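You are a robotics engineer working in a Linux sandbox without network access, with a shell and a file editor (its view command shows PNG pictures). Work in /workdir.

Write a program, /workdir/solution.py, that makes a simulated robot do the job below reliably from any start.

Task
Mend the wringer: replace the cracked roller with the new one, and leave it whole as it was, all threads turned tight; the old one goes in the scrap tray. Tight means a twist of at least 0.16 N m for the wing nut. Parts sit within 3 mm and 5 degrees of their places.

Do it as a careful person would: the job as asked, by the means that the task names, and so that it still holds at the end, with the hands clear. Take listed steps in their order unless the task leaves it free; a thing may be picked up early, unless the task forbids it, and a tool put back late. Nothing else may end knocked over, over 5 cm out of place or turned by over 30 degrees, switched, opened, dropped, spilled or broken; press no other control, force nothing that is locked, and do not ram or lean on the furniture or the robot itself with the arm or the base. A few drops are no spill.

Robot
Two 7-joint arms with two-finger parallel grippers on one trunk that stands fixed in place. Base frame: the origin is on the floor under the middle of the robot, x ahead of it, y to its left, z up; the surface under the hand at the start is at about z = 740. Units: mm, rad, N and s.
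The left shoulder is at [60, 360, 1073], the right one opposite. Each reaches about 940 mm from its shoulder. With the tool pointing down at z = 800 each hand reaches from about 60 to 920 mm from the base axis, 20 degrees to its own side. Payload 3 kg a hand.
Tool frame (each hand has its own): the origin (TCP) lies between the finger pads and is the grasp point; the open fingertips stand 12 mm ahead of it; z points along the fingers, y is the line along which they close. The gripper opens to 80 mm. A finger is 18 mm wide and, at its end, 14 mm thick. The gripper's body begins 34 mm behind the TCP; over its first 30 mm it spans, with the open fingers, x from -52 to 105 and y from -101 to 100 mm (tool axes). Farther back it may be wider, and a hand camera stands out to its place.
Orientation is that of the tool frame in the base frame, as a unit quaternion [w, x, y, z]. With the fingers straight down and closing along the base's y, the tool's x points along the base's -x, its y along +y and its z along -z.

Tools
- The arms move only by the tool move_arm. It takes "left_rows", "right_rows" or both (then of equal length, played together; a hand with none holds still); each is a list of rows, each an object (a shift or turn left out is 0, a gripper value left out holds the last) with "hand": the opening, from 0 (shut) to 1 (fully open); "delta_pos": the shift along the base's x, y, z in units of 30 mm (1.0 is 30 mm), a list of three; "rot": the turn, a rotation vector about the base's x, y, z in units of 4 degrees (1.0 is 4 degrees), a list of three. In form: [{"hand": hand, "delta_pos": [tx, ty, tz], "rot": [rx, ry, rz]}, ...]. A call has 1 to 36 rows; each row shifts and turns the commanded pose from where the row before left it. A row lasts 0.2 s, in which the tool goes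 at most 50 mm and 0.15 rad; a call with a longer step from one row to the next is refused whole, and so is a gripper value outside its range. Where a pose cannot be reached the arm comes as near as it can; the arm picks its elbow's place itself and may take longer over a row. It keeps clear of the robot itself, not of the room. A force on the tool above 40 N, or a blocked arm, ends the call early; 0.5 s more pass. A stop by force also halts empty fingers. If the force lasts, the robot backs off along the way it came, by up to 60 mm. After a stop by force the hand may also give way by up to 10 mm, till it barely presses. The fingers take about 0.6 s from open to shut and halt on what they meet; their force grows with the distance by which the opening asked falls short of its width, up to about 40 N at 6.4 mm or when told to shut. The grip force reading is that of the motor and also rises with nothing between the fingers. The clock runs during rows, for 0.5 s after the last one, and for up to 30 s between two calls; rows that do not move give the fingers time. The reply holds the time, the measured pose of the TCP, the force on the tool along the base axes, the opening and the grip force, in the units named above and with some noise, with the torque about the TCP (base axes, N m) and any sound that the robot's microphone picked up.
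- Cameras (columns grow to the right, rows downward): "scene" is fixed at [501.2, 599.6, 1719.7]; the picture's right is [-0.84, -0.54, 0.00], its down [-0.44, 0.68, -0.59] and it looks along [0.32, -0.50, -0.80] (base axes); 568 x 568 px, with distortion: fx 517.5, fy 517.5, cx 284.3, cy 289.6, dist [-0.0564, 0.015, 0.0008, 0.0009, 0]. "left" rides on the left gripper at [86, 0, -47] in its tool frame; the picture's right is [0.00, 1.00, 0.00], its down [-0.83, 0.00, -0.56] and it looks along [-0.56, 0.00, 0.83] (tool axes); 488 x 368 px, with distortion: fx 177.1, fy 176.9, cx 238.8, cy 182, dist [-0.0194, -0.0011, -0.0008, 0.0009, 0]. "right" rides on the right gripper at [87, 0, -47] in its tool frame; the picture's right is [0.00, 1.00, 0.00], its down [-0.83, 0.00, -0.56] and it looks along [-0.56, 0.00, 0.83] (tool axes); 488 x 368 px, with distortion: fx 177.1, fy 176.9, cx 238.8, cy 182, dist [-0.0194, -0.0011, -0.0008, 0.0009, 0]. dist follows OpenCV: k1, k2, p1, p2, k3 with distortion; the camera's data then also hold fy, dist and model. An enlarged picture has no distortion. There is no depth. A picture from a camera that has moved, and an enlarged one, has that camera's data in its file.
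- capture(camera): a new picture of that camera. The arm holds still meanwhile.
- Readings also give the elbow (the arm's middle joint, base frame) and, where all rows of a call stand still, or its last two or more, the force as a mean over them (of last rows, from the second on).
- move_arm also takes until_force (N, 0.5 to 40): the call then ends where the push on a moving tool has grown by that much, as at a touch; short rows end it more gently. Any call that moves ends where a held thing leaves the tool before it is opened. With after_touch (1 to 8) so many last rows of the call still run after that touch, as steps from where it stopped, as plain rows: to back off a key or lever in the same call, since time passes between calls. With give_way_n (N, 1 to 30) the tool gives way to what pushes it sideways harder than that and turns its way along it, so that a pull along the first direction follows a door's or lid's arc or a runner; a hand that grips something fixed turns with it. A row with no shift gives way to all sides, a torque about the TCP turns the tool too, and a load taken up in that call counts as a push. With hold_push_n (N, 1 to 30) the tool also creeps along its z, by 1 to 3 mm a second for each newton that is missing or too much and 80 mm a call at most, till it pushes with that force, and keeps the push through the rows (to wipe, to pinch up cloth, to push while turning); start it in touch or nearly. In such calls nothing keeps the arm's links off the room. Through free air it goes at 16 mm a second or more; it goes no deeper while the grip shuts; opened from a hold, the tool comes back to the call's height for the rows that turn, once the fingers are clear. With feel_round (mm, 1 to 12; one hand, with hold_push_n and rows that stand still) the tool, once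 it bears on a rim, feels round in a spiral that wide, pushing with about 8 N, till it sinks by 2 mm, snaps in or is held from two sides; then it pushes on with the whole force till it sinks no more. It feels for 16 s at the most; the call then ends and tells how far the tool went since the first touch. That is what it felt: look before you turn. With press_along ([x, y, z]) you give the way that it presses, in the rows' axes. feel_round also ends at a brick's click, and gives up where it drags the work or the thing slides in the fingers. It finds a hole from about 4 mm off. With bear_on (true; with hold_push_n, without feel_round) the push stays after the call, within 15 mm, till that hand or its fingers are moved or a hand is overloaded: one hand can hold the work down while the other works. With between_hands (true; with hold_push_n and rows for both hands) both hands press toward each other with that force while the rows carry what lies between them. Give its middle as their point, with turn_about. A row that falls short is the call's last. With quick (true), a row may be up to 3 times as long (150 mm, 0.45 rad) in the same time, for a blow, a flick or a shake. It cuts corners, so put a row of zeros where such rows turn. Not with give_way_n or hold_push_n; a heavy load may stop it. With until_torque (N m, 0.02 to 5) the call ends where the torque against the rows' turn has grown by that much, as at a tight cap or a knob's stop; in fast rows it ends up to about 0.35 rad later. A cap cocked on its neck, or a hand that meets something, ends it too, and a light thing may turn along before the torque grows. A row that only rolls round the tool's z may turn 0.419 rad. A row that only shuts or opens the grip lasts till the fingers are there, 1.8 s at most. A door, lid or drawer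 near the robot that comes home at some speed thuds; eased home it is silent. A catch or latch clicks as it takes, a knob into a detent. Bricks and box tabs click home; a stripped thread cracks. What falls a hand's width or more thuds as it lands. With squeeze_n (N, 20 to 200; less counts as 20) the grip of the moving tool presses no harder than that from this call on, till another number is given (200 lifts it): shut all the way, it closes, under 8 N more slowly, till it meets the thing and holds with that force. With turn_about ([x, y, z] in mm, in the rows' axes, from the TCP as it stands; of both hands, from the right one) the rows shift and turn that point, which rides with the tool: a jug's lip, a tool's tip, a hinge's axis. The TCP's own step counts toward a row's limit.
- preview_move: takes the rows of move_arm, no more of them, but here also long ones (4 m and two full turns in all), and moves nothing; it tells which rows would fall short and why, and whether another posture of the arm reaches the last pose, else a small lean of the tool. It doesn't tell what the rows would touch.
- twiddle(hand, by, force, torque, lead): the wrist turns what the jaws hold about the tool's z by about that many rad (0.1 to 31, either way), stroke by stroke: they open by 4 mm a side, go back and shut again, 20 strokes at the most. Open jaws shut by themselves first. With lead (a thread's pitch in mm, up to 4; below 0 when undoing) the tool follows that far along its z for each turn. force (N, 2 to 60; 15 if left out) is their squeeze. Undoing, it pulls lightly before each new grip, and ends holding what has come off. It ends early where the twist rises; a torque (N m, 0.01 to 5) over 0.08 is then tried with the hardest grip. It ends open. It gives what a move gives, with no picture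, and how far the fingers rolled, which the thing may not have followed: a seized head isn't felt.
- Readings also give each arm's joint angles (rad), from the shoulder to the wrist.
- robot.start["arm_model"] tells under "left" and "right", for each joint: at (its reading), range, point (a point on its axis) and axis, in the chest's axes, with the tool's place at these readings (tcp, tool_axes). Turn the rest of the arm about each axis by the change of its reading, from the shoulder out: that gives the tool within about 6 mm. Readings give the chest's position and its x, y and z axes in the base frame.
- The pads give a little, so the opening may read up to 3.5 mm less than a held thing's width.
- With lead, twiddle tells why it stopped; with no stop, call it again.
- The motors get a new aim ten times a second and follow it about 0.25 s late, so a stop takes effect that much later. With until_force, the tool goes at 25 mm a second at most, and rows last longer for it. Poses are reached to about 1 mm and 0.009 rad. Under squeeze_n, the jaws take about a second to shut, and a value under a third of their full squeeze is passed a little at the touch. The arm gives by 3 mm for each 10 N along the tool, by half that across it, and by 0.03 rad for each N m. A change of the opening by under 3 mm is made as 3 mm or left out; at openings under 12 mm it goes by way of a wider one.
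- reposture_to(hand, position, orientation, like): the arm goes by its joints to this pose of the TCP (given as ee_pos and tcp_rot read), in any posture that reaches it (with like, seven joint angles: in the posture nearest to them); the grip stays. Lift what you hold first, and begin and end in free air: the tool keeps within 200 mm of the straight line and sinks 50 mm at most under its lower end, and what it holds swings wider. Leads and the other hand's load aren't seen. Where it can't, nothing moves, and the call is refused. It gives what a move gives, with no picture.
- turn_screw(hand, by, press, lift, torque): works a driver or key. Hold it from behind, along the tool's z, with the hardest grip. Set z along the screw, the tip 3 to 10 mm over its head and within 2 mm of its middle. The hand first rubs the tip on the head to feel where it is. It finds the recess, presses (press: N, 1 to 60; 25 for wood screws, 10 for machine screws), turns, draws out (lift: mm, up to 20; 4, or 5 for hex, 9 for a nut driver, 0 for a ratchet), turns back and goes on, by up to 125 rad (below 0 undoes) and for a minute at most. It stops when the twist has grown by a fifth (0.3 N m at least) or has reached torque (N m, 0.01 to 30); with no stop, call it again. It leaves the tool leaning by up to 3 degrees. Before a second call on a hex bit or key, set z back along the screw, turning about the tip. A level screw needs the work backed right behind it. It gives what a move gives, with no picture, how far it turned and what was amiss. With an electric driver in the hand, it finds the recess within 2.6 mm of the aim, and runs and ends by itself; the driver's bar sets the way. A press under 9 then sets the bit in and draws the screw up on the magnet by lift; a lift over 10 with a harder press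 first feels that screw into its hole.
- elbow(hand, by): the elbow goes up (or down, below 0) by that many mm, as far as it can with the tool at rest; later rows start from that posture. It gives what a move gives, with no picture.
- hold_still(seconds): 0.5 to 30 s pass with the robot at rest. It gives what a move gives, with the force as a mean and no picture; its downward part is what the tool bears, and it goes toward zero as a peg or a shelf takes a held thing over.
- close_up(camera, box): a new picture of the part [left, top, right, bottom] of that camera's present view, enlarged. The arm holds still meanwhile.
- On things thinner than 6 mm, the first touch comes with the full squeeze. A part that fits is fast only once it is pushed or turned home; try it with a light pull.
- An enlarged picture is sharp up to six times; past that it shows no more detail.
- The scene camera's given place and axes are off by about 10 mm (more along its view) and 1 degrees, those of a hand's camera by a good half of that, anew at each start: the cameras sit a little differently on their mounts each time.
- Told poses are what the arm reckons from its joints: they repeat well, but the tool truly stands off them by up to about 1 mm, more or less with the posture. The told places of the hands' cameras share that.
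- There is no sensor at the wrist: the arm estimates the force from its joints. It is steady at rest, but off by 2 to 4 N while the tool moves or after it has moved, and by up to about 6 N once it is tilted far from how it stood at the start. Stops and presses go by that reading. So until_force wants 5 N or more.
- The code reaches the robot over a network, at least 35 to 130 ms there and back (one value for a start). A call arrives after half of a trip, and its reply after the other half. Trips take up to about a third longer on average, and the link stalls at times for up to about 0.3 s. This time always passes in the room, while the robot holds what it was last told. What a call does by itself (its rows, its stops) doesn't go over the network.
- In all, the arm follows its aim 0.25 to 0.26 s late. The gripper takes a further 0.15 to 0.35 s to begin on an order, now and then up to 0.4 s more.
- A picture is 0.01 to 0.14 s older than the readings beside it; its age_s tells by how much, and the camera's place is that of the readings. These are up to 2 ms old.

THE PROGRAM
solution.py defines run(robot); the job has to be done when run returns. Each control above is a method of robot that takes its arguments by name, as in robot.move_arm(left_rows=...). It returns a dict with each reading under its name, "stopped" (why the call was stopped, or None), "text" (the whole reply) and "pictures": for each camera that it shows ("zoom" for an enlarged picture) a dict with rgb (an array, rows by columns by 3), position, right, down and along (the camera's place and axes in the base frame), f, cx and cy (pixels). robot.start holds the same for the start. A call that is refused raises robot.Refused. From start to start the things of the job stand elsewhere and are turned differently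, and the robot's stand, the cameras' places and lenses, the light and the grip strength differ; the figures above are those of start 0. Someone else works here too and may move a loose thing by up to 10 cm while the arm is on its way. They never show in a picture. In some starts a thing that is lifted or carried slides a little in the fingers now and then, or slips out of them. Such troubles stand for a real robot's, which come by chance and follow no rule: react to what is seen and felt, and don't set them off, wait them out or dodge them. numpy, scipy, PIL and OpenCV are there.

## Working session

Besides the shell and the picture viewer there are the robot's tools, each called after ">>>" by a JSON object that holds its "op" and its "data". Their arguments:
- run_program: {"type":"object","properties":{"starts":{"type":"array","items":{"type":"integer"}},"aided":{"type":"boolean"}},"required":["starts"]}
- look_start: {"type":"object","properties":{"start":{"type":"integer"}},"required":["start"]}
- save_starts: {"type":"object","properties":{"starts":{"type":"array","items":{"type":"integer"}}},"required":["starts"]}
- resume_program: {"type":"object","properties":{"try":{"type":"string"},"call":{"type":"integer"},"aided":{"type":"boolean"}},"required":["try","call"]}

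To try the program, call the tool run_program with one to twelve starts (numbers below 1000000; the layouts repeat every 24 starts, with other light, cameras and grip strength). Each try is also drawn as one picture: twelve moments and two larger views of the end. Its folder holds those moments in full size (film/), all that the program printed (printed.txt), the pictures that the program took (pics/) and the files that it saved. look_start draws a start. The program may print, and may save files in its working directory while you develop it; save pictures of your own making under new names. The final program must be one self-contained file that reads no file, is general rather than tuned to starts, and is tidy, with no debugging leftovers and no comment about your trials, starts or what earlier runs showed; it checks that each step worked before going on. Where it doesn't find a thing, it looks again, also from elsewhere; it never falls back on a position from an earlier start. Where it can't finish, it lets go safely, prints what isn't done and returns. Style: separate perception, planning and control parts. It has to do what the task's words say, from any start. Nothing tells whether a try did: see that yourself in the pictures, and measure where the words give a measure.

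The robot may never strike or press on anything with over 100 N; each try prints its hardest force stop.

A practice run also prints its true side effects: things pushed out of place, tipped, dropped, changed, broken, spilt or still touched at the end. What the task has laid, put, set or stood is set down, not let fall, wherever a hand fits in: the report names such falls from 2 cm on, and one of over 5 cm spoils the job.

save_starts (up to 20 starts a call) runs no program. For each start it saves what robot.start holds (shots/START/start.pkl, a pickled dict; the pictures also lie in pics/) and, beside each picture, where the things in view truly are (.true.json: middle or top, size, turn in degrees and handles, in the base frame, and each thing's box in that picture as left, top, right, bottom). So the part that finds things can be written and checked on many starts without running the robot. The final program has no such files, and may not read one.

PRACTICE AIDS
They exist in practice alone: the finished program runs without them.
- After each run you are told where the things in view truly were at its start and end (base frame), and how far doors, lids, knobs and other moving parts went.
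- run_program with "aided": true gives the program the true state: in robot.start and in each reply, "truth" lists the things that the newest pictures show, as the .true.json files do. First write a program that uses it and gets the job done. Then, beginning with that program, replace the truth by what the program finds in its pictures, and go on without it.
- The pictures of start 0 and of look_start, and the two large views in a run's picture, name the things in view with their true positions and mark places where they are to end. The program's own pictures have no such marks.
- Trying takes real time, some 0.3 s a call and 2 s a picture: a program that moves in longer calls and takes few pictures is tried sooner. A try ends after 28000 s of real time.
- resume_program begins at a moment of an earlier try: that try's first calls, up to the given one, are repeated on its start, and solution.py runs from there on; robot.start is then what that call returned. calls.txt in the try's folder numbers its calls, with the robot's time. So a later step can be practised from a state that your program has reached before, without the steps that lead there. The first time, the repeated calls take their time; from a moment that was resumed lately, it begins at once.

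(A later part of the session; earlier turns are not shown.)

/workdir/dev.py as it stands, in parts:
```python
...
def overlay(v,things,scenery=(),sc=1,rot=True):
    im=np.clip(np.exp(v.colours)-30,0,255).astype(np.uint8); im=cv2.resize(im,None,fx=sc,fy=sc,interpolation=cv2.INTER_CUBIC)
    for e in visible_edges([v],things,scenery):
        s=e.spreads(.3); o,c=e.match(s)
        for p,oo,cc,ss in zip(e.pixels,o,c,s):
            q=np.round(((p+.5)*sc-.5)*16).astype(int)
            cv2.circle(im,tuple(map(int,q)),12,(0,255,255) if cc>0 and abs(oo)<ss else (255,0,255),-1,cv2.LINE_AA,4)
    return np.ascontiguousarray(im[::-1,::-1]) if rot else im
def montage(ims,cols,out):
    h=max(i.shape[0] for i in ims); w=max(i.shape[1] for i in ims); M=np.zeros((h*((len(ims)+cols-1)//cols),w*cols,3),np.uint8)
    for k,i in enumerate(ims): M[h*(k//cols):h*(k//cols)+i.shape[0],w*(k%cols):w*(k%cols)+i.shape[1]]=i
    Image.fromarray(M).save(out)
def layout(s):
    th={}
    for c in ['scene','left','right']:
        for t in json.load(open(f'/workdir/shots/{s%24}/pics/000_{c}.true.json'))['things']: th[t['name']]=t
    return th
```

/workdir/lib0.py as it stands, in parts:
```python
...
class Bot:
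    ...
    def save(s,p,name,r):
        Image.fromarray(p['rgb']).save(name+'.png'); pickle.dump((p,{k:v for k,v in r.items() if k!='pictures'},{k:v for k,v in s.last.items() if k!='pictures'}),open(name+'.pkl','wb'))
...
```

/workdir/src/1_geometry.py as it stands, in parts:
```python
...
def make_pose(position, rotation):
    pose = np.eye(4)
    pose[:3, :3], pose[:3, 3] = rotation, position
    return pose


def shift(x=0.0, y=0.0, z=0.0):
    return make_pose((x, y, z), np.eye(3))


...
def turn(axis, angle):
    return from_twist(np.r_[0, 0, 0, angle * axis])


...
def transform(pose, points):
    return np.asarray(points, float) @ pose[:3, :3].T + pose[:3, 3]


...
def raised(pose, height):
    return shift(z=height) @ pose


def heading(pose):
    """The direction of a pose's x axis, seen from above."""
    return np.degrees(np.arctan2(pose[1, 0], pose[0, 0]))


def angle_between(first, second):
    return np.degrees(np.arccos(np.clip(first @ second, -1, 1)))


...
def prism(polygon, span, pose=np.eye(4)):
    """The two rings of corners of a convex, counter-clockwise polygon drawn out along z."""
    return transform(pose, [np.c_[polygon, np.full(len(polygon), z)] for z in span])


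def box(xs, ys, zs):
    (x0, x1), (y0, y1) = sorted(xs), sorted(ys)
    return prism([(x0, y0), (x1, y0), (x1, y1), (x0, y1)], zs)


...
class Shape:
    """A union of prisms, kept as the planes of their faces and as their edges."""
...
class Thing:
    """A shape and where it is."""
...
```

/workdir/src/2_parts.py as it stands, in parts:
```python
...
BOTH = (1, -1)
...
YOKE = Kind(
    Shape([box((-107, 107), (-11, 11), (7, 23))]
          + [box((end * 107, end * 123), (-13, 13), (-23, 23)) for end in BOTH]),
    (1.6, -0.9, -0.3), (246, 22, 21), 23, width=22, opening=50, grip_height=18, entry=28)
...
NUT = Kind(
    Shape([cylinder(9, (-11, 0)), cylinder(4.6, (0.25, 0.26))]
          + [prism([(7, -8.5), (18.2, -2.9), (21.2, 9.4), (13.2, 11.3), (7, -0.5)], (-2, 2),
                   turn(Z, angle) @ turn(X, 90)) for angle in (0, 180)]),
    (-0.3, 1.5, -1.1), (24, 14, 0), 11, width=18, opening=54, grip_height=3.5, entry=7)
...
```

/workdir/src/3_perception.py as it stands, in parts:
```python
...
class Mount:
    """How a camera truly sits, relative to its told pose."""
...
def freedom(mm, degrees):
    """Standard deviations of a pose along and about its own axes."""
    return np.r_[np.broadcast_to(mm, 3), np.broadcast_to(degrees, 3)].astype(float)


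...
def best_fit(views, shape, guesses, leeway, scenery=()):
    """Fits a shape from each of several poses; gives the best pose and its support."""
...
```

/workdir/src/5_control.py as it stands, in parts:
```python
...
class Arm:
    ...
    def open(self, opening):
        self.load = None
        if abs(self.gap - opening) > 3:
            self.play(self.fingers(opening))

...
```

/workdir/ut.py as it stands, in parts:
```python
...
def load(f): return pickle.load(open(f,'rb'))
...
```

View /workdir/v/c.png

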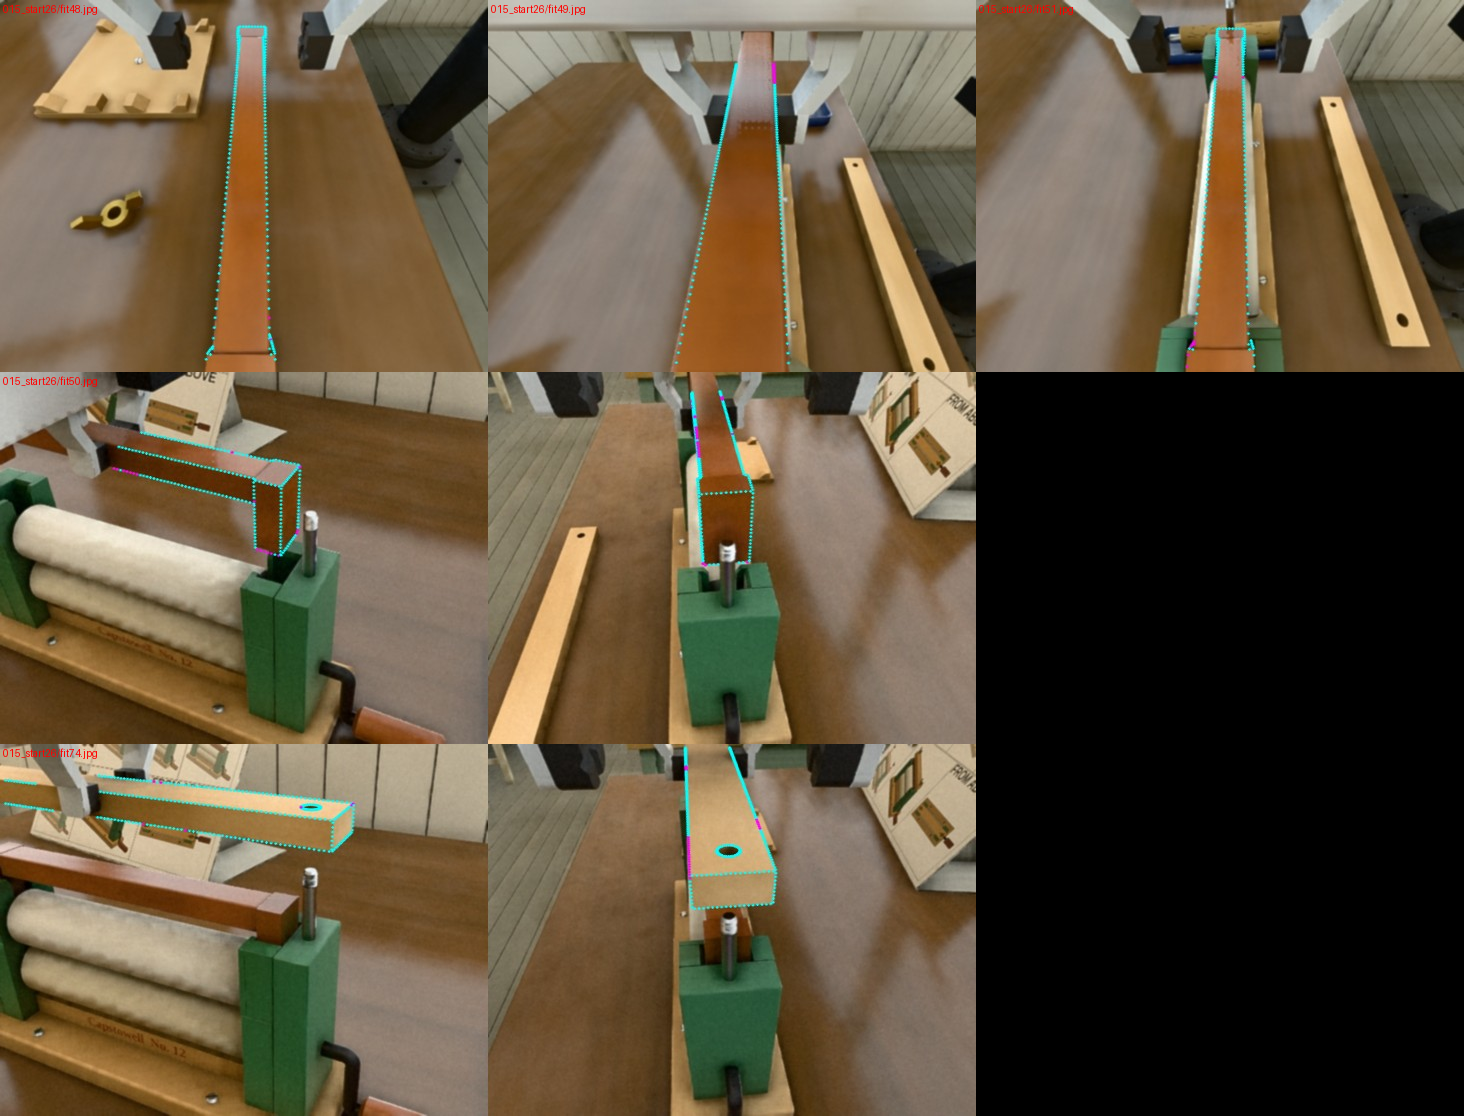

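```bash
cd /workdir; cat > solution.py <<'E'
import numpy as np
def run(robot):
    def st(r,tag):
        c=robot.close_up(camera='left',box=[190,130,300,215]); 
        n=[t for t in c['truth'] if t['name']=='wing nut']
        p=np.array(r['left_ee_pos']); n=min(n,key=lambda t:np.linalg.norm(p-t['centre'])) if n else None
        print(tag,'t',r['time_s'],p,'gap',r['left_finger_gap'],r['left_gripper_force'],n and (np.round(np.array(n['centre'])-p,1).tolist(),n['yaw'],n['tilt']),r['stopped'])
    for k in range(3): st(robot.hold_still(seconds=3),'still')
    for k in range(10):
        r=robot.move_arm(left_rows=[{'delta_pos':[-0.25,0.9,0]}]); st(r,'move')
        if r['stopped']: break
    for k in range(6):
        r=robot.move_arm(left_rows=[{'delta_pos':[0,0,-0.9]}]); st(r,'down')
        if r['stopped']: break
E
```

```text
(no output)
```

>>> {"op": "resume_program", "data": {"try": "014_start25", "call": 85, "aided": true}}

```text
start 25: the program ran to its end; ended at 211 s after 38 calls; force stops 0; side effects: wr nut0 is still touched; picture: runs/016_start25/film.png
truly, at the start (base frame, mm): new roller middle [595.0, 209.0, 762.0], turned 73.0 degrees; bearing yoke middle [720.0, 0.0, 875.0], turned -90.0 degrees; pressure bar middle [720.0, 0.0, 906.0], turned -90.0 degrees; wing nut middle [720.0, 134.0, 926.0], turned -90.0 degrees; wing nut middle [720.0, -134.0, 926.0], turned -90.0 degrees; cracked roller middle [720.0, 0.0, 844.0], turned -90.0 degrees; scrap top [790.0, -268.0, 744.0], turned 19.0 degrees
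truly, at the end (base frame, mm): new roller middle [595.0, 209.0, 762.0], turned 73.0 degrees; bearing yoke middle [720.0, 0.0, 875.0], turned -90.0 degrees; pressure bar middle [720.0, 0.0, 906.0], turned -90.0 degrees; wing nut middle [645.0, 405.0, 797.0], turned -176.0 degrees; wing nut middle [720.0, -134.0, 926.0], turned -90.0 degrees; cracked roller middle [720.0, 0.0, 844.0], turned -90.0 degrees; scrap top [790.0, -268.0, 744.0], turned 19.0 degrees; wringer crank middle [720.0, -18.0, 797.0], turned to 0.0 degrees (shut 0.0, open 360.0); scrap tray middle [790.0, -268.0, 752.0], turned 19.0 degrees
truly, parts that move: wringer crank turns from 0 (shut) to 360 (open) degrees: 0 at the start, 0 to 0 on the way, 0 at the end
still t 186.3 [719.9 134.5 965. ] gap 16.1 38.1 ([0.1, -0.5, -4.0], -176.0, 0) None
still t 190.0 [719.9 134.5 965. ] gap 16.1 38.2 ([0.1, -0.5, -4.0], -176.0, 0) None
still t 193.8 [719.9 134.5 965. ] gap 16.1 37.8 ([0.1, -0.5, -4.0], -176.0, 0) None
move t 194.8 [712.7 161.9 965.7] gap 16.1 37.7 ([0.3, 0.1, -3.7], -176.0, 0) None
move t 196.1 [704.8 189.7 966. ] gap 16.1 38.1 ([0.2, -0.7, -4.0], -176.0, 0) None
move t 197.2 [697.6 216.  965.9] gap 16.1 37.3 ([0.4, 0.0, -3.9], -176.0, 0) None
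move t 198.3 [690.3 243.5 965.2] gap 15.6 37.6 ([-0.3, -0.5, -6.2], -176.0, 0) None
move t 199.4 [682.8 270.3 965.7] gap 15.6 38.1 ([0.2, -0.3, -6.7], -176.0, 0) None
move t 200.5 [675.4 296.6 966. ] gap 15.6 38.2 ([-0.4, -0.6, -6.0], -176.0, 0) None
move t 201.6 [668.  324.1 965.5] gap 15.6 38.1 ([0.0, -0.1, -6.5], -176.0, 0) None
move t 202.7 [660.4 350.8 966. ] gap 15.6 38.4 ([-0.4, -0.8, -6.0], -176.0, 0) None
move t 203.8 [652.3 377.8 965.4] gap 15.6 38.2 ([-0.3, -0.8, -6.4], -176.0, 0) None
move t 204.8 [646.  404.4 966.2] gap 15.6 37.8 ([-1.0, 0.6, -7.2], -176.0, 0) None
down t 205.7 [645.2 405.  939.1] gap 15.6 38.0 ([-0.2, 0.0, -7.1], -176.0, 0) None
down t 206.7 [645.6 404.7 912.6] gap 15.6 37.8 ([-0.6, 0.3, -6.6], -176.0, 0) None
down t 207.8 [645.6 404.9 883.9] gap 15.6 38.3 ([-0.6, 0.1, -5.9], -176.0, 0) None
down t 208.7 [645.1 404.9 858.1] gap 15.6 37.7 ([-0.1, 0.1, -7.1], -176.0, 0) None
down t 209.7 [645.8 404.9 831.4] gap 15.6 38.0 ([-0.8, 0.1, -7.4], -176.0, 0) None
down t 210.8 [645.7 405.2 802.9] gap 15.6 38.0 ([-0.7, -0.2, -5.9], -176.0, 0) None
```

```bash
cd /workdir; cat > solution.py <<'E'
import numpy as np
DEEP=6.5
def run(robot):
    H='left' if robot.start['left_finger_gap']<30 else 'right'; sg=1 if H=='left' else -1
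    last=[None]
    def mv(rows): return robot.move_arm(**{H+'_rows':rows})
    def st(r,tag):
        c=robot.close_up(camera=H,box=[190,130,300,215]); 
        n=[t for t in c['truth'] if t['name']=='wing nut']
        p=np.array(r[H+'_ee_pos']); n=min(n,key=lambda t:np.linalg.norm(p-t['centre'])) if n else None
        print(tag,'t',r['time_s'],'gap',r[H+'_finger_gap'],n and (np.round(np.array(n['centre'])-p,0).tolist(),n['yaw'],n['tilt']),r['stopped'] or '')
    mv([{'hand':0.4}]); mv([{'delta_pos':[0,0,-DEEP/30]},{}]); r=mv([{'hand':0}]); st(r,'regrip')
    r=mv([{'delta_pos':[0,0,0.5]}]*2); st(r,'up')
    for k in range(10):
        s=sg*(1 if k%2==0 else -1)
        r=mv([{'delta_pos':[-0.25*(1 if k%2==0 else -1),0.95*s,0]}]*10); st(r,'move')
        if r['stopped']: break
E
```

```text
(no output)
```

>>> {"op": "resume_program", "data": {"try": "014_start25", "call": 83, "aided": true}}

```text
start 25: the program ran to its end; ended at 187 s after 8 calls; force stops 0; side effects: none; picture: runs/017_start25/film.png
truly, at the start (base frame, mm): new roller middle [595.0, 209.0, 762.0], turned 73.0 degrees; bearing yoke middle [720.0, 0.0, 875.0], turned -90.0 degrees; pressure bar middle [720.0, 0.0, 906.0], turned -90.0 degrees; wing nut middle [720.0, 134.0, 926.0], turned -90.0 degrees; wing nut middle [720.0, -134.0, 926.0], turned -90.0 degrees; cracked roller middle [720.0, 0.0, 844.0], turned -90.0 degrees; scrap top [790.0, -268.0, 744.0], turned 19.0 degrees
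truly, at the end (base frame, mm): new roller middle [587.0, 211.0, 762.0], turned 73.0 degrees; bearing yoke middle [720.0, 0.0, 875.0], turned -90.0 degrees; pressure bar middle [720.0, 0.0, 906.0], turned -90.0 degrees; wing nut middle [667.0, 256.0, 751.0], turned -13.0 degrees; wing nut middle [720.0, -134.0, 926.0], turned -90.0 degrees; cracked roller middle [720.0, 0.0, 844.0], turned -90.0 degrees; scrap top [790.0, -268.0, 744.0], turned 19.0 degrees; wringer crank middle [720.0, -18.0, 797.0], turned to 0.0 degrees (shut 0.0, open 360.0); scrap tray middle [790.0, -268.0, 752.0], turned 19.0 degrees
truly, parts that move: wringer crank turns from 0 (shut) to 360 (open) degrees: 0 at the start, 0 to 0 on the way, 0 at the end
regrip t 183.9 gap 16.1 ([-0.0, -1.0, 2.0], -176.0, 0) 
up t 185.1 gap 16.1 ([-0.0, -0.0, 2.0], -176.0, 0) 
move t 187.2 gap 0.0 ([-2.0, -73.0, -210.0], -13.0, 0) stopped in row 7 (left hand): the held thing left the tool; the commanded pose is now the measured one
```

>>> {"op": "resume_program", "data": {"try": "015_start26", "call": 142, "aided": true}}

```text
start 26: the program ran to its end; ended at 320 s after 26 calls; force stops 0; side effects: wr nut1 is still touched; picture: runs/018_start26/film.png
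truly, at the start (base frame, mm): new roller middle [576.0, 403.0, 762.0], turned -85.0 degrees; bearing yoke middle [770.0, 50.0, 875.0], turned -90.0 degrees; pressure bar middle [770.0, 50.0, 906.0], turned -90.0 degrees; wing nut middle [770.0, 184.0, 926.0], turned -90.0 degrees; wing nut middle [770.0, -84.0, 926.0], turned -90.0 degrees; cracked roller middle [770.0, 50.0, 844.0], turned -90.0 degrees; scrap top [773.0, -282.0, 744.0], turned 5.0 degrees
truly, at the end (base frame, mm): new roller middle [576.0, 403.0, 762.0], turned -85.0 degrees; bearing yoke middle [770.0, 50.0, 875.0], turned -90.0 degrees; pressure bar middle [770.0, 50.0, 906.0], turned -90.0 degrees; wing nut middle [774.0, 536.0, 751.0], turned -149.0 degrees; wing nut middle [771.0, -84.0, 959.0], turned 134.0 degrees; cracked roller middle [770.0, 50.0, 844.0], turned -90.0 degrees; scrap top [773.0, -282.0, 744.0], turned 5.0 degrees; wringer crank middle [770.0, 32.0, 797.0], turned to 0.0 degrees (shut 0.0, open 360.0); scrap tray middle [773.0, -282.0, 752.0], turned 5.0 degrees
truly, parts that move: wringer crank turns from 0 (shut) to 360 (open) degrees: 0 at the start, 0 to 0 on the way, 0 at the end
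regrip t 290.9 gap 16.3 ([-1.0, 1.0, 1.0], 134.0, 0) 
up t 291.9 gap 16.3 ([-0.0, -0.0, 1.0], 134.0, 0) 
move t 294.7 gap 16.3 ([-0.0, 0.0, 1.0], 134.0, 0) 
move t 297.3 gap 16.1 ([-0.0, 0.0, -2.0], 134.0, 0) 
move t 299.9 gap 16.1 ([-1.0, 0.0, -2.0], 134.0, 0) 
move t 303.4 gap 16.1 ([-0.0, -0.0, -2.0], 134.0, 0) 
move t 306.0 gap 16.1 ([0.0, -0.0, -2.0], 134.0, 0) 
move t 308.7 gap 16.1 ([-0.0, 0.0, -2.0], 134.0, 0) 
move t 311.3 gap 16.1 ([-0.0, -0.0, -2.0], 134.0, 0) 
move t 314.1 gap 16.1 ([-0.0, 0.0, -2.0], 134.0, 0) 
move t 317.5 gap 16.1 ([-0.0, 0.0, -2.0], 134.0, 0) 
move t 320.1 gap 16.1 ([0.0, 1.0, -3.0], 134.0, 0)
```

```bash
cd /workdir; sed -i 's/\[-0.25\*(1 if k%2==0 else -1),0.95\*s,0\]}\]\*10)/[-0.1*(1 if k%2==0 else -1),0.38*s,0]}]*25)/' solution.py; grep -n "0.38" solution.py
```

```text
16:        r=mv([{'delta_pos':[-0.1*(1 if k%2==0 else -1),0.38*s,0]}]*25); st(r,'move')
```

>>> {"op": "resume_program", "data": {"try": "014_start25", "call": 83, "aided": true}}

```text
start 25: the program ran to its end; ended at 208 s after 14 calls; force stops 0; side effects: none; picture: runs/019_start25/film.png
truly, at the start (base frame, mm): new roller middle [595.0, 209.0, 762.0], turned 73.0 degrees; bearing yoke middle [720.0, 0.0, 875.0], turned -90.0 degrees; pressure bar middle [720.0, 0.0, 906.0], turned -90.0 degrees; wing nut middle [720.0, 134.0, 926.0], turned -90.0 degrees; wing nut middle [720.0, -134.0, 926.0], turned -90.0 degrees; cracked roller middle [720.0, 0.0, 844.0], turned -90.0 degrees; scrap top [790.0, -268.0, 744.0], turned 19.0 degrees
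truly, at the end (base frame, mm): new roller middle [589.0, 211.0, 762.0], turned 73.0 degrees; bearing yoke middle [720.0, 0.0, 875.0], turned -90.0 degrees; pressure bar middle [720.0, 0.0, 906.0], turned -90.0 degrees; wing nut middle [667.0, 266.0, 748.0], turned -69.0 degrees; wing nut middle [720.0, -134.0, 926.0], turned -90.0 degrees; cracked roller middle [720.0, 0.0, 844.0], turned -90.0 degrees; scrap top [790.0, -268.0, 744.0], turned 19.0 degrees; wringer crank middle [720.0, -18.0, 797.0], turned to 0.0 degrees (shut 0.0, open 360.0); scrap tray middle [790.0, -268.0, 752.0], turned 19.0 degrees; leaflet middle [1141.0, 234.0, 873.0], turned -91.0 degrees
truly, parts that move: wringer crank turns from 0 (shut) to 360 (open) degrees: 0 at the start, 0 to 0 on the way, 0 at the end
regrip t 183.9 gap 16.1 ([-0.0, -1.0, 2.0], -176.0, 0) 
up t 185.1 gap 16.1 ([-1.0, -0.0, 2.0], -176.0, 0) 
move t 190.8 gap 16.1 ([-0.0, 0.0, 1.0], -176.0, 0) 
move t 196.6 gap 16.1 ([-1.0, -1.0, 1.0], -176.0, 0) 
move t 202.3 gap 16.1 ([-0.0, -0.0, 2.0], -176.0, 0) 
move t 207.8 gap 0.0 ([-50.0, 121.0, -213.0], -69.0, 122) stopped in row 25 (left hand): the held thing left the tool; the commanded pose is now the measured one
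```

```bash
cd /workdir; cat > t3.py <<'E'
exec(open('/workdir/dev.py').read())
for s in range(24):
    L=layout(s); c=L['pressure bar']['centre']; t=L['new roller']; r=L['scrap']
    print(s,c[:2],'roller u,v',t['centre'][0]-c[0],t['centre'][1]-c[1],t['yaw'],'| tray',r['top'][0]-c[0],r['top'][1]-c[1],r['yaw'])
E
python3 t3.py; grep -m1 -o "the commanded pose now lies.*" runs/011_start*/log.txt runs/0*/printed.txt 2>/dev/null | head -2; grep -h -m1 "would meet" runs/015_start1/log.txt | cut -c100-
```

```text
0 [770.0, 0.0] roller u,v -92.0 302.0 -142.0 | tray 65.0 -327.0 9.0
1 [720.0, 0.0] roller u,v -125.0 209.0 73.0 | tray 70.0 -268.0 19.0
2 [770.0, 50.0] roller u,v -194.0 353.0 -85.0 | tray 3.0 -332.0 5.0
3 [720.0, 0.0] roller u,v -19.0 194.0 10.0 | tray 140.0 -235.0 30.0
4 [770.0, 0.0] roller u,v 78.0 334.0 -13.0 | tray 124.0 -289.0 2.0
5 [720.0, 50.0] roller u,v 100.0 294.0 -23.0 | tray 61.0 -373.0 6.0
6 [770.0, 50.0] roller u,v -33.0 288.0 8.0 | tray 45.0 -341.0 -5.0
7 [720.0, -50.0] roller u,v -85.0 228.0 161.0 | tray 113.0 -332.0 14.0
8 [720.0, 0.0] roller u,v 118.0 200.0 1.0 | tray -31.0 -325.0 11.0
9 [720.0, -50.0] roller u,v -9.0 332.0 21.0 | tray 117.0 -335.0 -1.0
10 [770.0, 50.0] roller u,v -74.0 354.0 78.0 | tray 50.0 -332.0 -25.0
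11 [720.0, 0.0] roller u,v -93.0 331.0 107.0 | tray -14.0 -369.0 -2.0
12 [770.0, 50.0] roller u,v 80.0 240.0 -81.0 | tray 83.0 -366.0 -5.0
13 [720.0, 100.0] roller u,v -81.0 344.0 134.0 | tray 16.0 -323.0 -14.0
14 [720.0, -100.0] roller u,v -82.0 141.0 97.0 | tray -32.0 -305.0 -16.0
15 [720.0, 50.0] roller u,v -91.0 433.0 73.0 | tray 121.0 -359.0 -17.0
16 [720.0, -50.0] roller u,v 5.0 413.0 81.0 | tray 51.0 -323.0 24.0
17 [720.0, -100.0] roller u,v -50.0 228.0 -7.0 | tray -8.0 -294.0 8.0
18 [720.0, -50.0] roller u,v -146.0 364.0 87.0 | tray 75.0 -316.0 -5.0
19 [770.0, -50.0] roller u,v -65.0 306.0 165.0 | tray 3.0 -322.0 -11.0
20 [720.0, -100.0] roller u,v -84.0 320.0 -30.0 | tray -26.0 -295.0 -16.0
21 [720.0, -100.0] roller u,v -36.0 189.0 22.0 | tray 33.0 -336.0 10.0
22 [720.0, -50.0] roller u,v 91.0 331.0 -166.0 | tray -8.0 -341.0 -28.0
23 [720.0, -50.0] roller u,v 70.0 328.0 0.0 | tray 68.0 -353.0 -1.0
runs/006_start1/printed.txt:the commanded pose now lies on the row's line, as far along as the tool got 
runs/007_start1/printed.txt:the commanded pose now lies on the row's line, as far along as the tool got 
out of reach, approached as far as the arm can: row 15 (row 15: the arm would meet the other arm; sh
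```

```bash
cd /workdir; python3 -c "
from PIL import Image,ImageDraw
S=[2,3,4,5,8,14,17,21]
M=Image.new('RGB',(4*360,2*400))
for k,s in enumerate(S):
    im=Image.open(f'shots/{s}/pics/000_scene.png').convert('RGB').crop((110,150,470,550)); ImageDraw.Draw(im).text((3,3),str(s),fill='red'); M.paste(im,(360*(k%4),400*(k//4)))
M.save('v/a.png')"; python3 -c "
exec(open('dev.py').read())
print([layout(s)['new roller']['centre'][2] for s in range(24)])"
```

```text
[766.0, 762.0, 762.0, 762.0, 770.0, 770.0, 770.0, 762.0, 762.0, 770.0, 762.0, 762.0, 770.0, 767.0, 762.0, 762.0, 769.0, 762.0, 762.0, 768.0, 767.0, 762.0, 770.0, 770.0]
```

View /workdir/v/a.png

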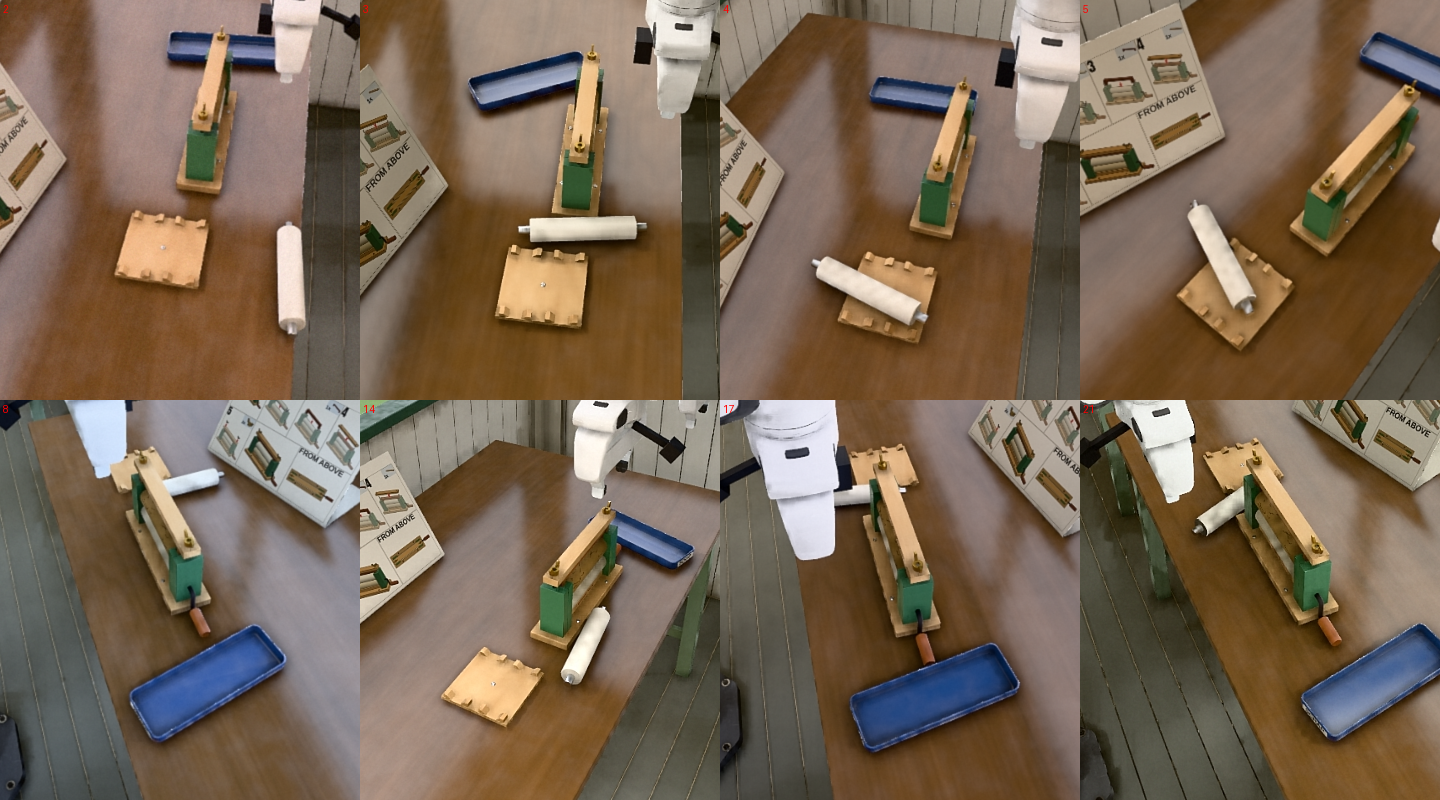

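```bash
cd /workdir; cat >> dev.py <<'E'
def loadfit(run,n):
    vs,name,guesses,leeway,scen,p,q=pickle.load(open(f'/workdir/runs/{run}/fit{n}.pkl','rb')); views=[]
    for d in vs:
        v=object.__new__(View); v.__dict__.update(d); v.colours=v.colours.astype(np.float32); v.hands=[Thing(Shape(a),b) for a,b in v.hands]; v.mount=Mount(v.mount); views.append(v)
    return views,guesses,leeway,[Thing(Shape(a),b) for a,b in scen],p,q
def F(p): return f"[{p[0,3]:.1f} {p[1,3]:.1f} {p[2,3]:.1f}|{heading(p):.1f} p{np.degrees(np.arcsin(p[2,0])):.1f} t{angle_between(p[:3,2],Z):.1f}]"
E
cat > t4.py <<'E'
exec(open('/workdir/dev.py').read())
def bev(xs,ys,zs,c):
    (y0,y1),(z0,z1)=ys,zs
    return prism([(y0+c,z0),(y1-c,z0),(y1,z0+c),(y1,z1-c),(y1-c,z1),(y0+c,z1),(y0,z1-c),(y0,z0+c)],sorted(xs),make_pose((0,0,0),np.c_[Y,Z,X]))
sh={'old':YOKE.shape,'bev1.2':Shape([bev((-107,107),(-11,11),(7,23),1.2)]+[box((e*107,e*123),(-13,13),(-23,23)) for e in BOTH]),
 'low':Shape([box((-107,107),(-10.9,10.9),(7.3,22))]+[box((e*107.3,e*122.6),(-12.7,12.7),(-23,22.3)) for e in BOTH])}
for run,n in [('015_start26',k) for k in (37,39,48,49,50,51,53,58,59,62,63,66,67,70,71)]+[('015_start1',k) for k in (36,37,38)]:
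    views,g,lee,scen,p,q=loadfit(run,n); o=f'{n} z0 {g[0][2,3]:.1f} '
    for k,s in sh.items():
        p,q=best_fit(views,s,g[:1],lee,scen); o+=f'{k} {q:.2f}{F(p)[:-6]} '
    print(o)
def rest(shape,roll):
    p=turn(X,roll); return raised(p,-transform(p,shape.starts)[:,2].min())
for r in (90,110,118,120,122,125,130): print(r,rest(NUT.shape,r)[2,3].round(1),end='; ')
ims=[]
for n in (28,31,34,41,29,33,40):
    views,g,lee,scen,p,q=loadfit('014_start25',n); t0=time.time(); o=''; best=(None,0)
    for r in (0,90,122):
        gs=[shift(*g[0][:2,3],740.5)@turn(Z,a)@rest(NUT.shape,r) for a in range(0,180 if r==0 else 360,30)]
        p,q=best_fit(views,NUT.shape,gs,freedom(7,(3,3,10) if r==0 else (3,12,10)),scen); o+=f'{r}: {q:.2f}{F(p)} '
        if q>best[1]: best=(p,q)
    print(n,o,round(time.time()-t0,1)); ims.append(overlay(views[0],[Thing(NUT.shape,best[0])],scen))
montage([i[60:310,100:390] for i in ims],4,'v/a.png')
E
python3 t4.py
```

```text
37 z0 875.4 old 0.82[769.0 49.9 873.4|89.9 p-0.5 bev1.2 0.70[769.1 49.5 876.6|90.0 p1.3 low 0.86[769.1 49.9 873.1|89.8 p-1.0 
39 z0 760.6 old 0.97[683.3 491.4 761.9|90.1 p0.1 bev1.2 0.66[683.4 491.3 762.7|90.1 p0.4 low 0.91[683.5 491.0 763.5|90.1 p0.6 
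48 z0 761.9 old 0.98[683.6 491.4 762.3|90.1 p-0.0 bev1.2 0.71[683.7 491.3 763.1|90.1 p0.4 low 0.96[683.6 491.1 763.5|90.2 p0.8 
49 z0 922.3 old 0.95[770.2 49.1 921.3|90.3 p-1.0 bev1.2 0.84[769.4 49.1 925.4|90.2 p-0.3 low 0.96[770.1 49.1 922.7|90.3 p-1.0 
50 z0 921.2 old 0.90[770.1 51.7 922.8|90.3 p0.9 bev1.2 0.77[770.0 51.7 922.4|90.3 p0.8 low 0.91[770.0 51.4 923.6|90.2 p0.8 
51 z0 874.8 old 0.93[768.5 49.3 872.6|90.1 p-0.7 bev1.2 0.63[768.4 49.1 873.7|90.1 p-0.1 low 0.91[768.3 48.9 874.0|90.1 p-0.1 
53 z0 920.8 old 0.89[768.9 49.4 921.6|90.0 p-0.8 bev1.2 0.75[768.8 49.4 924.0|89.9 p-0.7 low 0.90[768.7 49.4 923.5|90.0 p-1.1 
58 z0 921.3 old 0.90[769.9 50.0 923.3|90.5 p0.8 bev1.2 0.78[769.7 50.1 923.1|90.7 p0.8 low 0.92[769.7 49.7 924.2|90.5 p0.8 
59 z0 874.8 old 0.97[768.4 49.3 872.9|90.0 p-0.0 bev1.2 0.71[768.5 49.0 874.9|90.1 p-0.4 low 0.95[768.3 49.4 874.7|90.1 p0.5 
62 z0 921.6 old 0.92[769.8 50.6 923.5|90.2 p0.4 bev1.2 0.76[769.7 50.7 923.1|90.2 p0.2 low 0.93[769.7 50.3 924.0|90.1 p0.2 
63 z0 875.2 old 0.89[768.7 49.1 872.9|89.8 p-0.5 bev1.2 0.74[768.9 48.9 875.2|89.8 p0.0 low 0.89[768.7 49.1 874.0|89.8 p-0.3 
66 z0 921.5 old 0.92[769.5 48.6 923.7|90.1 p0.7 bev1.2 0.77[769.4 48.8 923.3|90.1 p0.6 low 0.92[769.3 48.3 924.5|90.1 p0.6 
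67 z0 875.0 old 0.93[767.7 50.0 872.9|90.0 p-0.3 bev1.2 0.69[767.8 49.6 875.5|90.0 p-0.4 low 0.90[767.8 50.2 874.5|90.0 p0.3 
70 z0 922.1 old 0.91[769.9 50.6 923.9|90.5 p0.5 bev1.2 0.74[769.8 50.6 923.4|90.6 p0.4 low 0.90[769.8 50.3 924.7|90.6 p0.5 
71 z0 874.9 old 0.97[770.0 50.4 873.5|90.0 p-0.1 bev1.2 0.74[770.2 50.0 875.6|90.0 p-0.3 low 0.96[770.0 50.5 875.5|90.0 p0.6 
36 z0 874.3 old 0.93[720.9 -0.3 873.4|89.9 p0.4 bev1.2 0.73[721.0 -0.1 875.7|89.8 p-0.6 low 0.91[720.9 0.1 874.6|89.9 p-0.6 
37 z0 792.0 old 0.95[550.8 -128.5 791.8|89.6 p-1.2 bev1.2 0.79[550.5 -128.5 794.5|89.8 p-0.2 low 0.94[550.8 -128.5 793.1|89.6 p-1.3 
38 z0 761.3 old 0.99[550.8 -128.6 762.5|90.2 p-0.1 bev1.2 0.73[550.9 -128.6 763.5|90.1 p-0.5 low 0.99[550.8 -128.1 764.2|90.1 p-0.5 
90 9.0; 110 8.5; 118 7.9; 120 7.8; 122 7.7; 125 8.1; 130 8.8; 28 0: 0.42[644.7 249.6 752.9|10.4 p3.7 t3.8] 90: 0.91[660.6 249.2 747.9|-178.3 p-12.2 t88.9] 122: 0.56[658.0 249.9 757.7|-178.8 p-4.1 t118.1]  1.7
31 0: 0.45[645.4 252.8 750.5|2.4 p-0.7 t0.9] 90: 0.71[660.3 249.3 748.1|-176.8 p-19.4 t91.6] 122: 0.49[648.6 253.3 754.8|-34.2 p-10.9 t113.3]  1.6
34 0: 0.34[646.6 249.5 742.2|0.1 p-3.4 t3.5] 90: 0.87[662.0 248.4 745.3|-177.8 p-17.5 t89.6] 122: 0.71[660.1 249.6 750.5|-176.1 p-24.9 t111.6]  2.0
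41 0: 0.36[664.5 247.0 750.2|69.6 p-1.9 t2.9] 90: 0.86[663.1 252.8 744.6|-178.3 p-19.3 t90.0] 122: 0.46[667.2 242.4 758.6|-98.7 p19.8 t119.5]  2.1
29 0: 0.40[712.8 165.6 756.3|-0.7 p-0.6 t1.0] 90: 0.54[690.9 144.0 751.7|-74.8 p17.7 t89.7] 122: 0.41[712.8 154.8 756.1|65.5 p14.4 t122.1]  1.6
33 0: 0.40[548.0 150.1 752.3|73.2 p-0.8 t0.9] 90: 0.35[544.2 144.3 760.1|-105.9 p10.5 t90.1] 122: 0.32[516.4 141.7 765.6|-88.7 p-1.0 t126.2]  1.7
40 0: 0.42[655.2 -268.9 745.7|171.7 p10.3 t10.9] 90: 0.48[651.3 -277.9 740.7|109.9 p30.1 t91.0] 122: 0.57[654.8 -277.7 738.0|61.5 p8.5 t124.7]  1.5
```

```bash
cd /workdir; python3 -c "
exec(open('dev.py').read())
for r in ('015_start1','015_start26','014_start25'):
    st=pickle.load(open(f'runs/{r}/state1.pkl','rb')); t=st['table']; g=t['grid']; top=t['top']
    print(r,np.round(t['sides']),[(int(g[i,0,1]),int(g[0,top[i].argmax(),0]),int(g[0,len(top)-1-top[i,::-1].argmax(),0])) for i in range(50,260,20)])
"
```

```text
015_start1 [-678.  678.] [(-600, 510, 1374), (-480, 510, 1374), (-360, 510, 1368), (-240, 510, 1374), (-120, 510, 1374), (0, 510, 1380), (119, 510, 1620), (239, 510, 1434), (359, 504, 1554), (479, 504, 1578), (599, 504, 1548)]
015_start26 [-628.  728.] [(-550, 560, 1424), (-430, 560, 1424), (-310, 560, 1424), (-190, 560, 1424), (-70, 560, 1430), (49, 554, 1430), (169, 554, 1244), (289, 560, 1256), (409, 602, 1418), (529, 560, 1298), (649, 554, 1382)]
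014_start25 [-678.  678.] [(-599, 509, 1373), (-479, 509, 1373), (-359, 509, 1373), (-239, 509, 1373), (-119, 509, 1373), (0, 509, 1385), (120, 509, 1499), (240, 509, 1619), (360, 509, 1547), (480, 509, 1583), (600, 509, 1511)]
```

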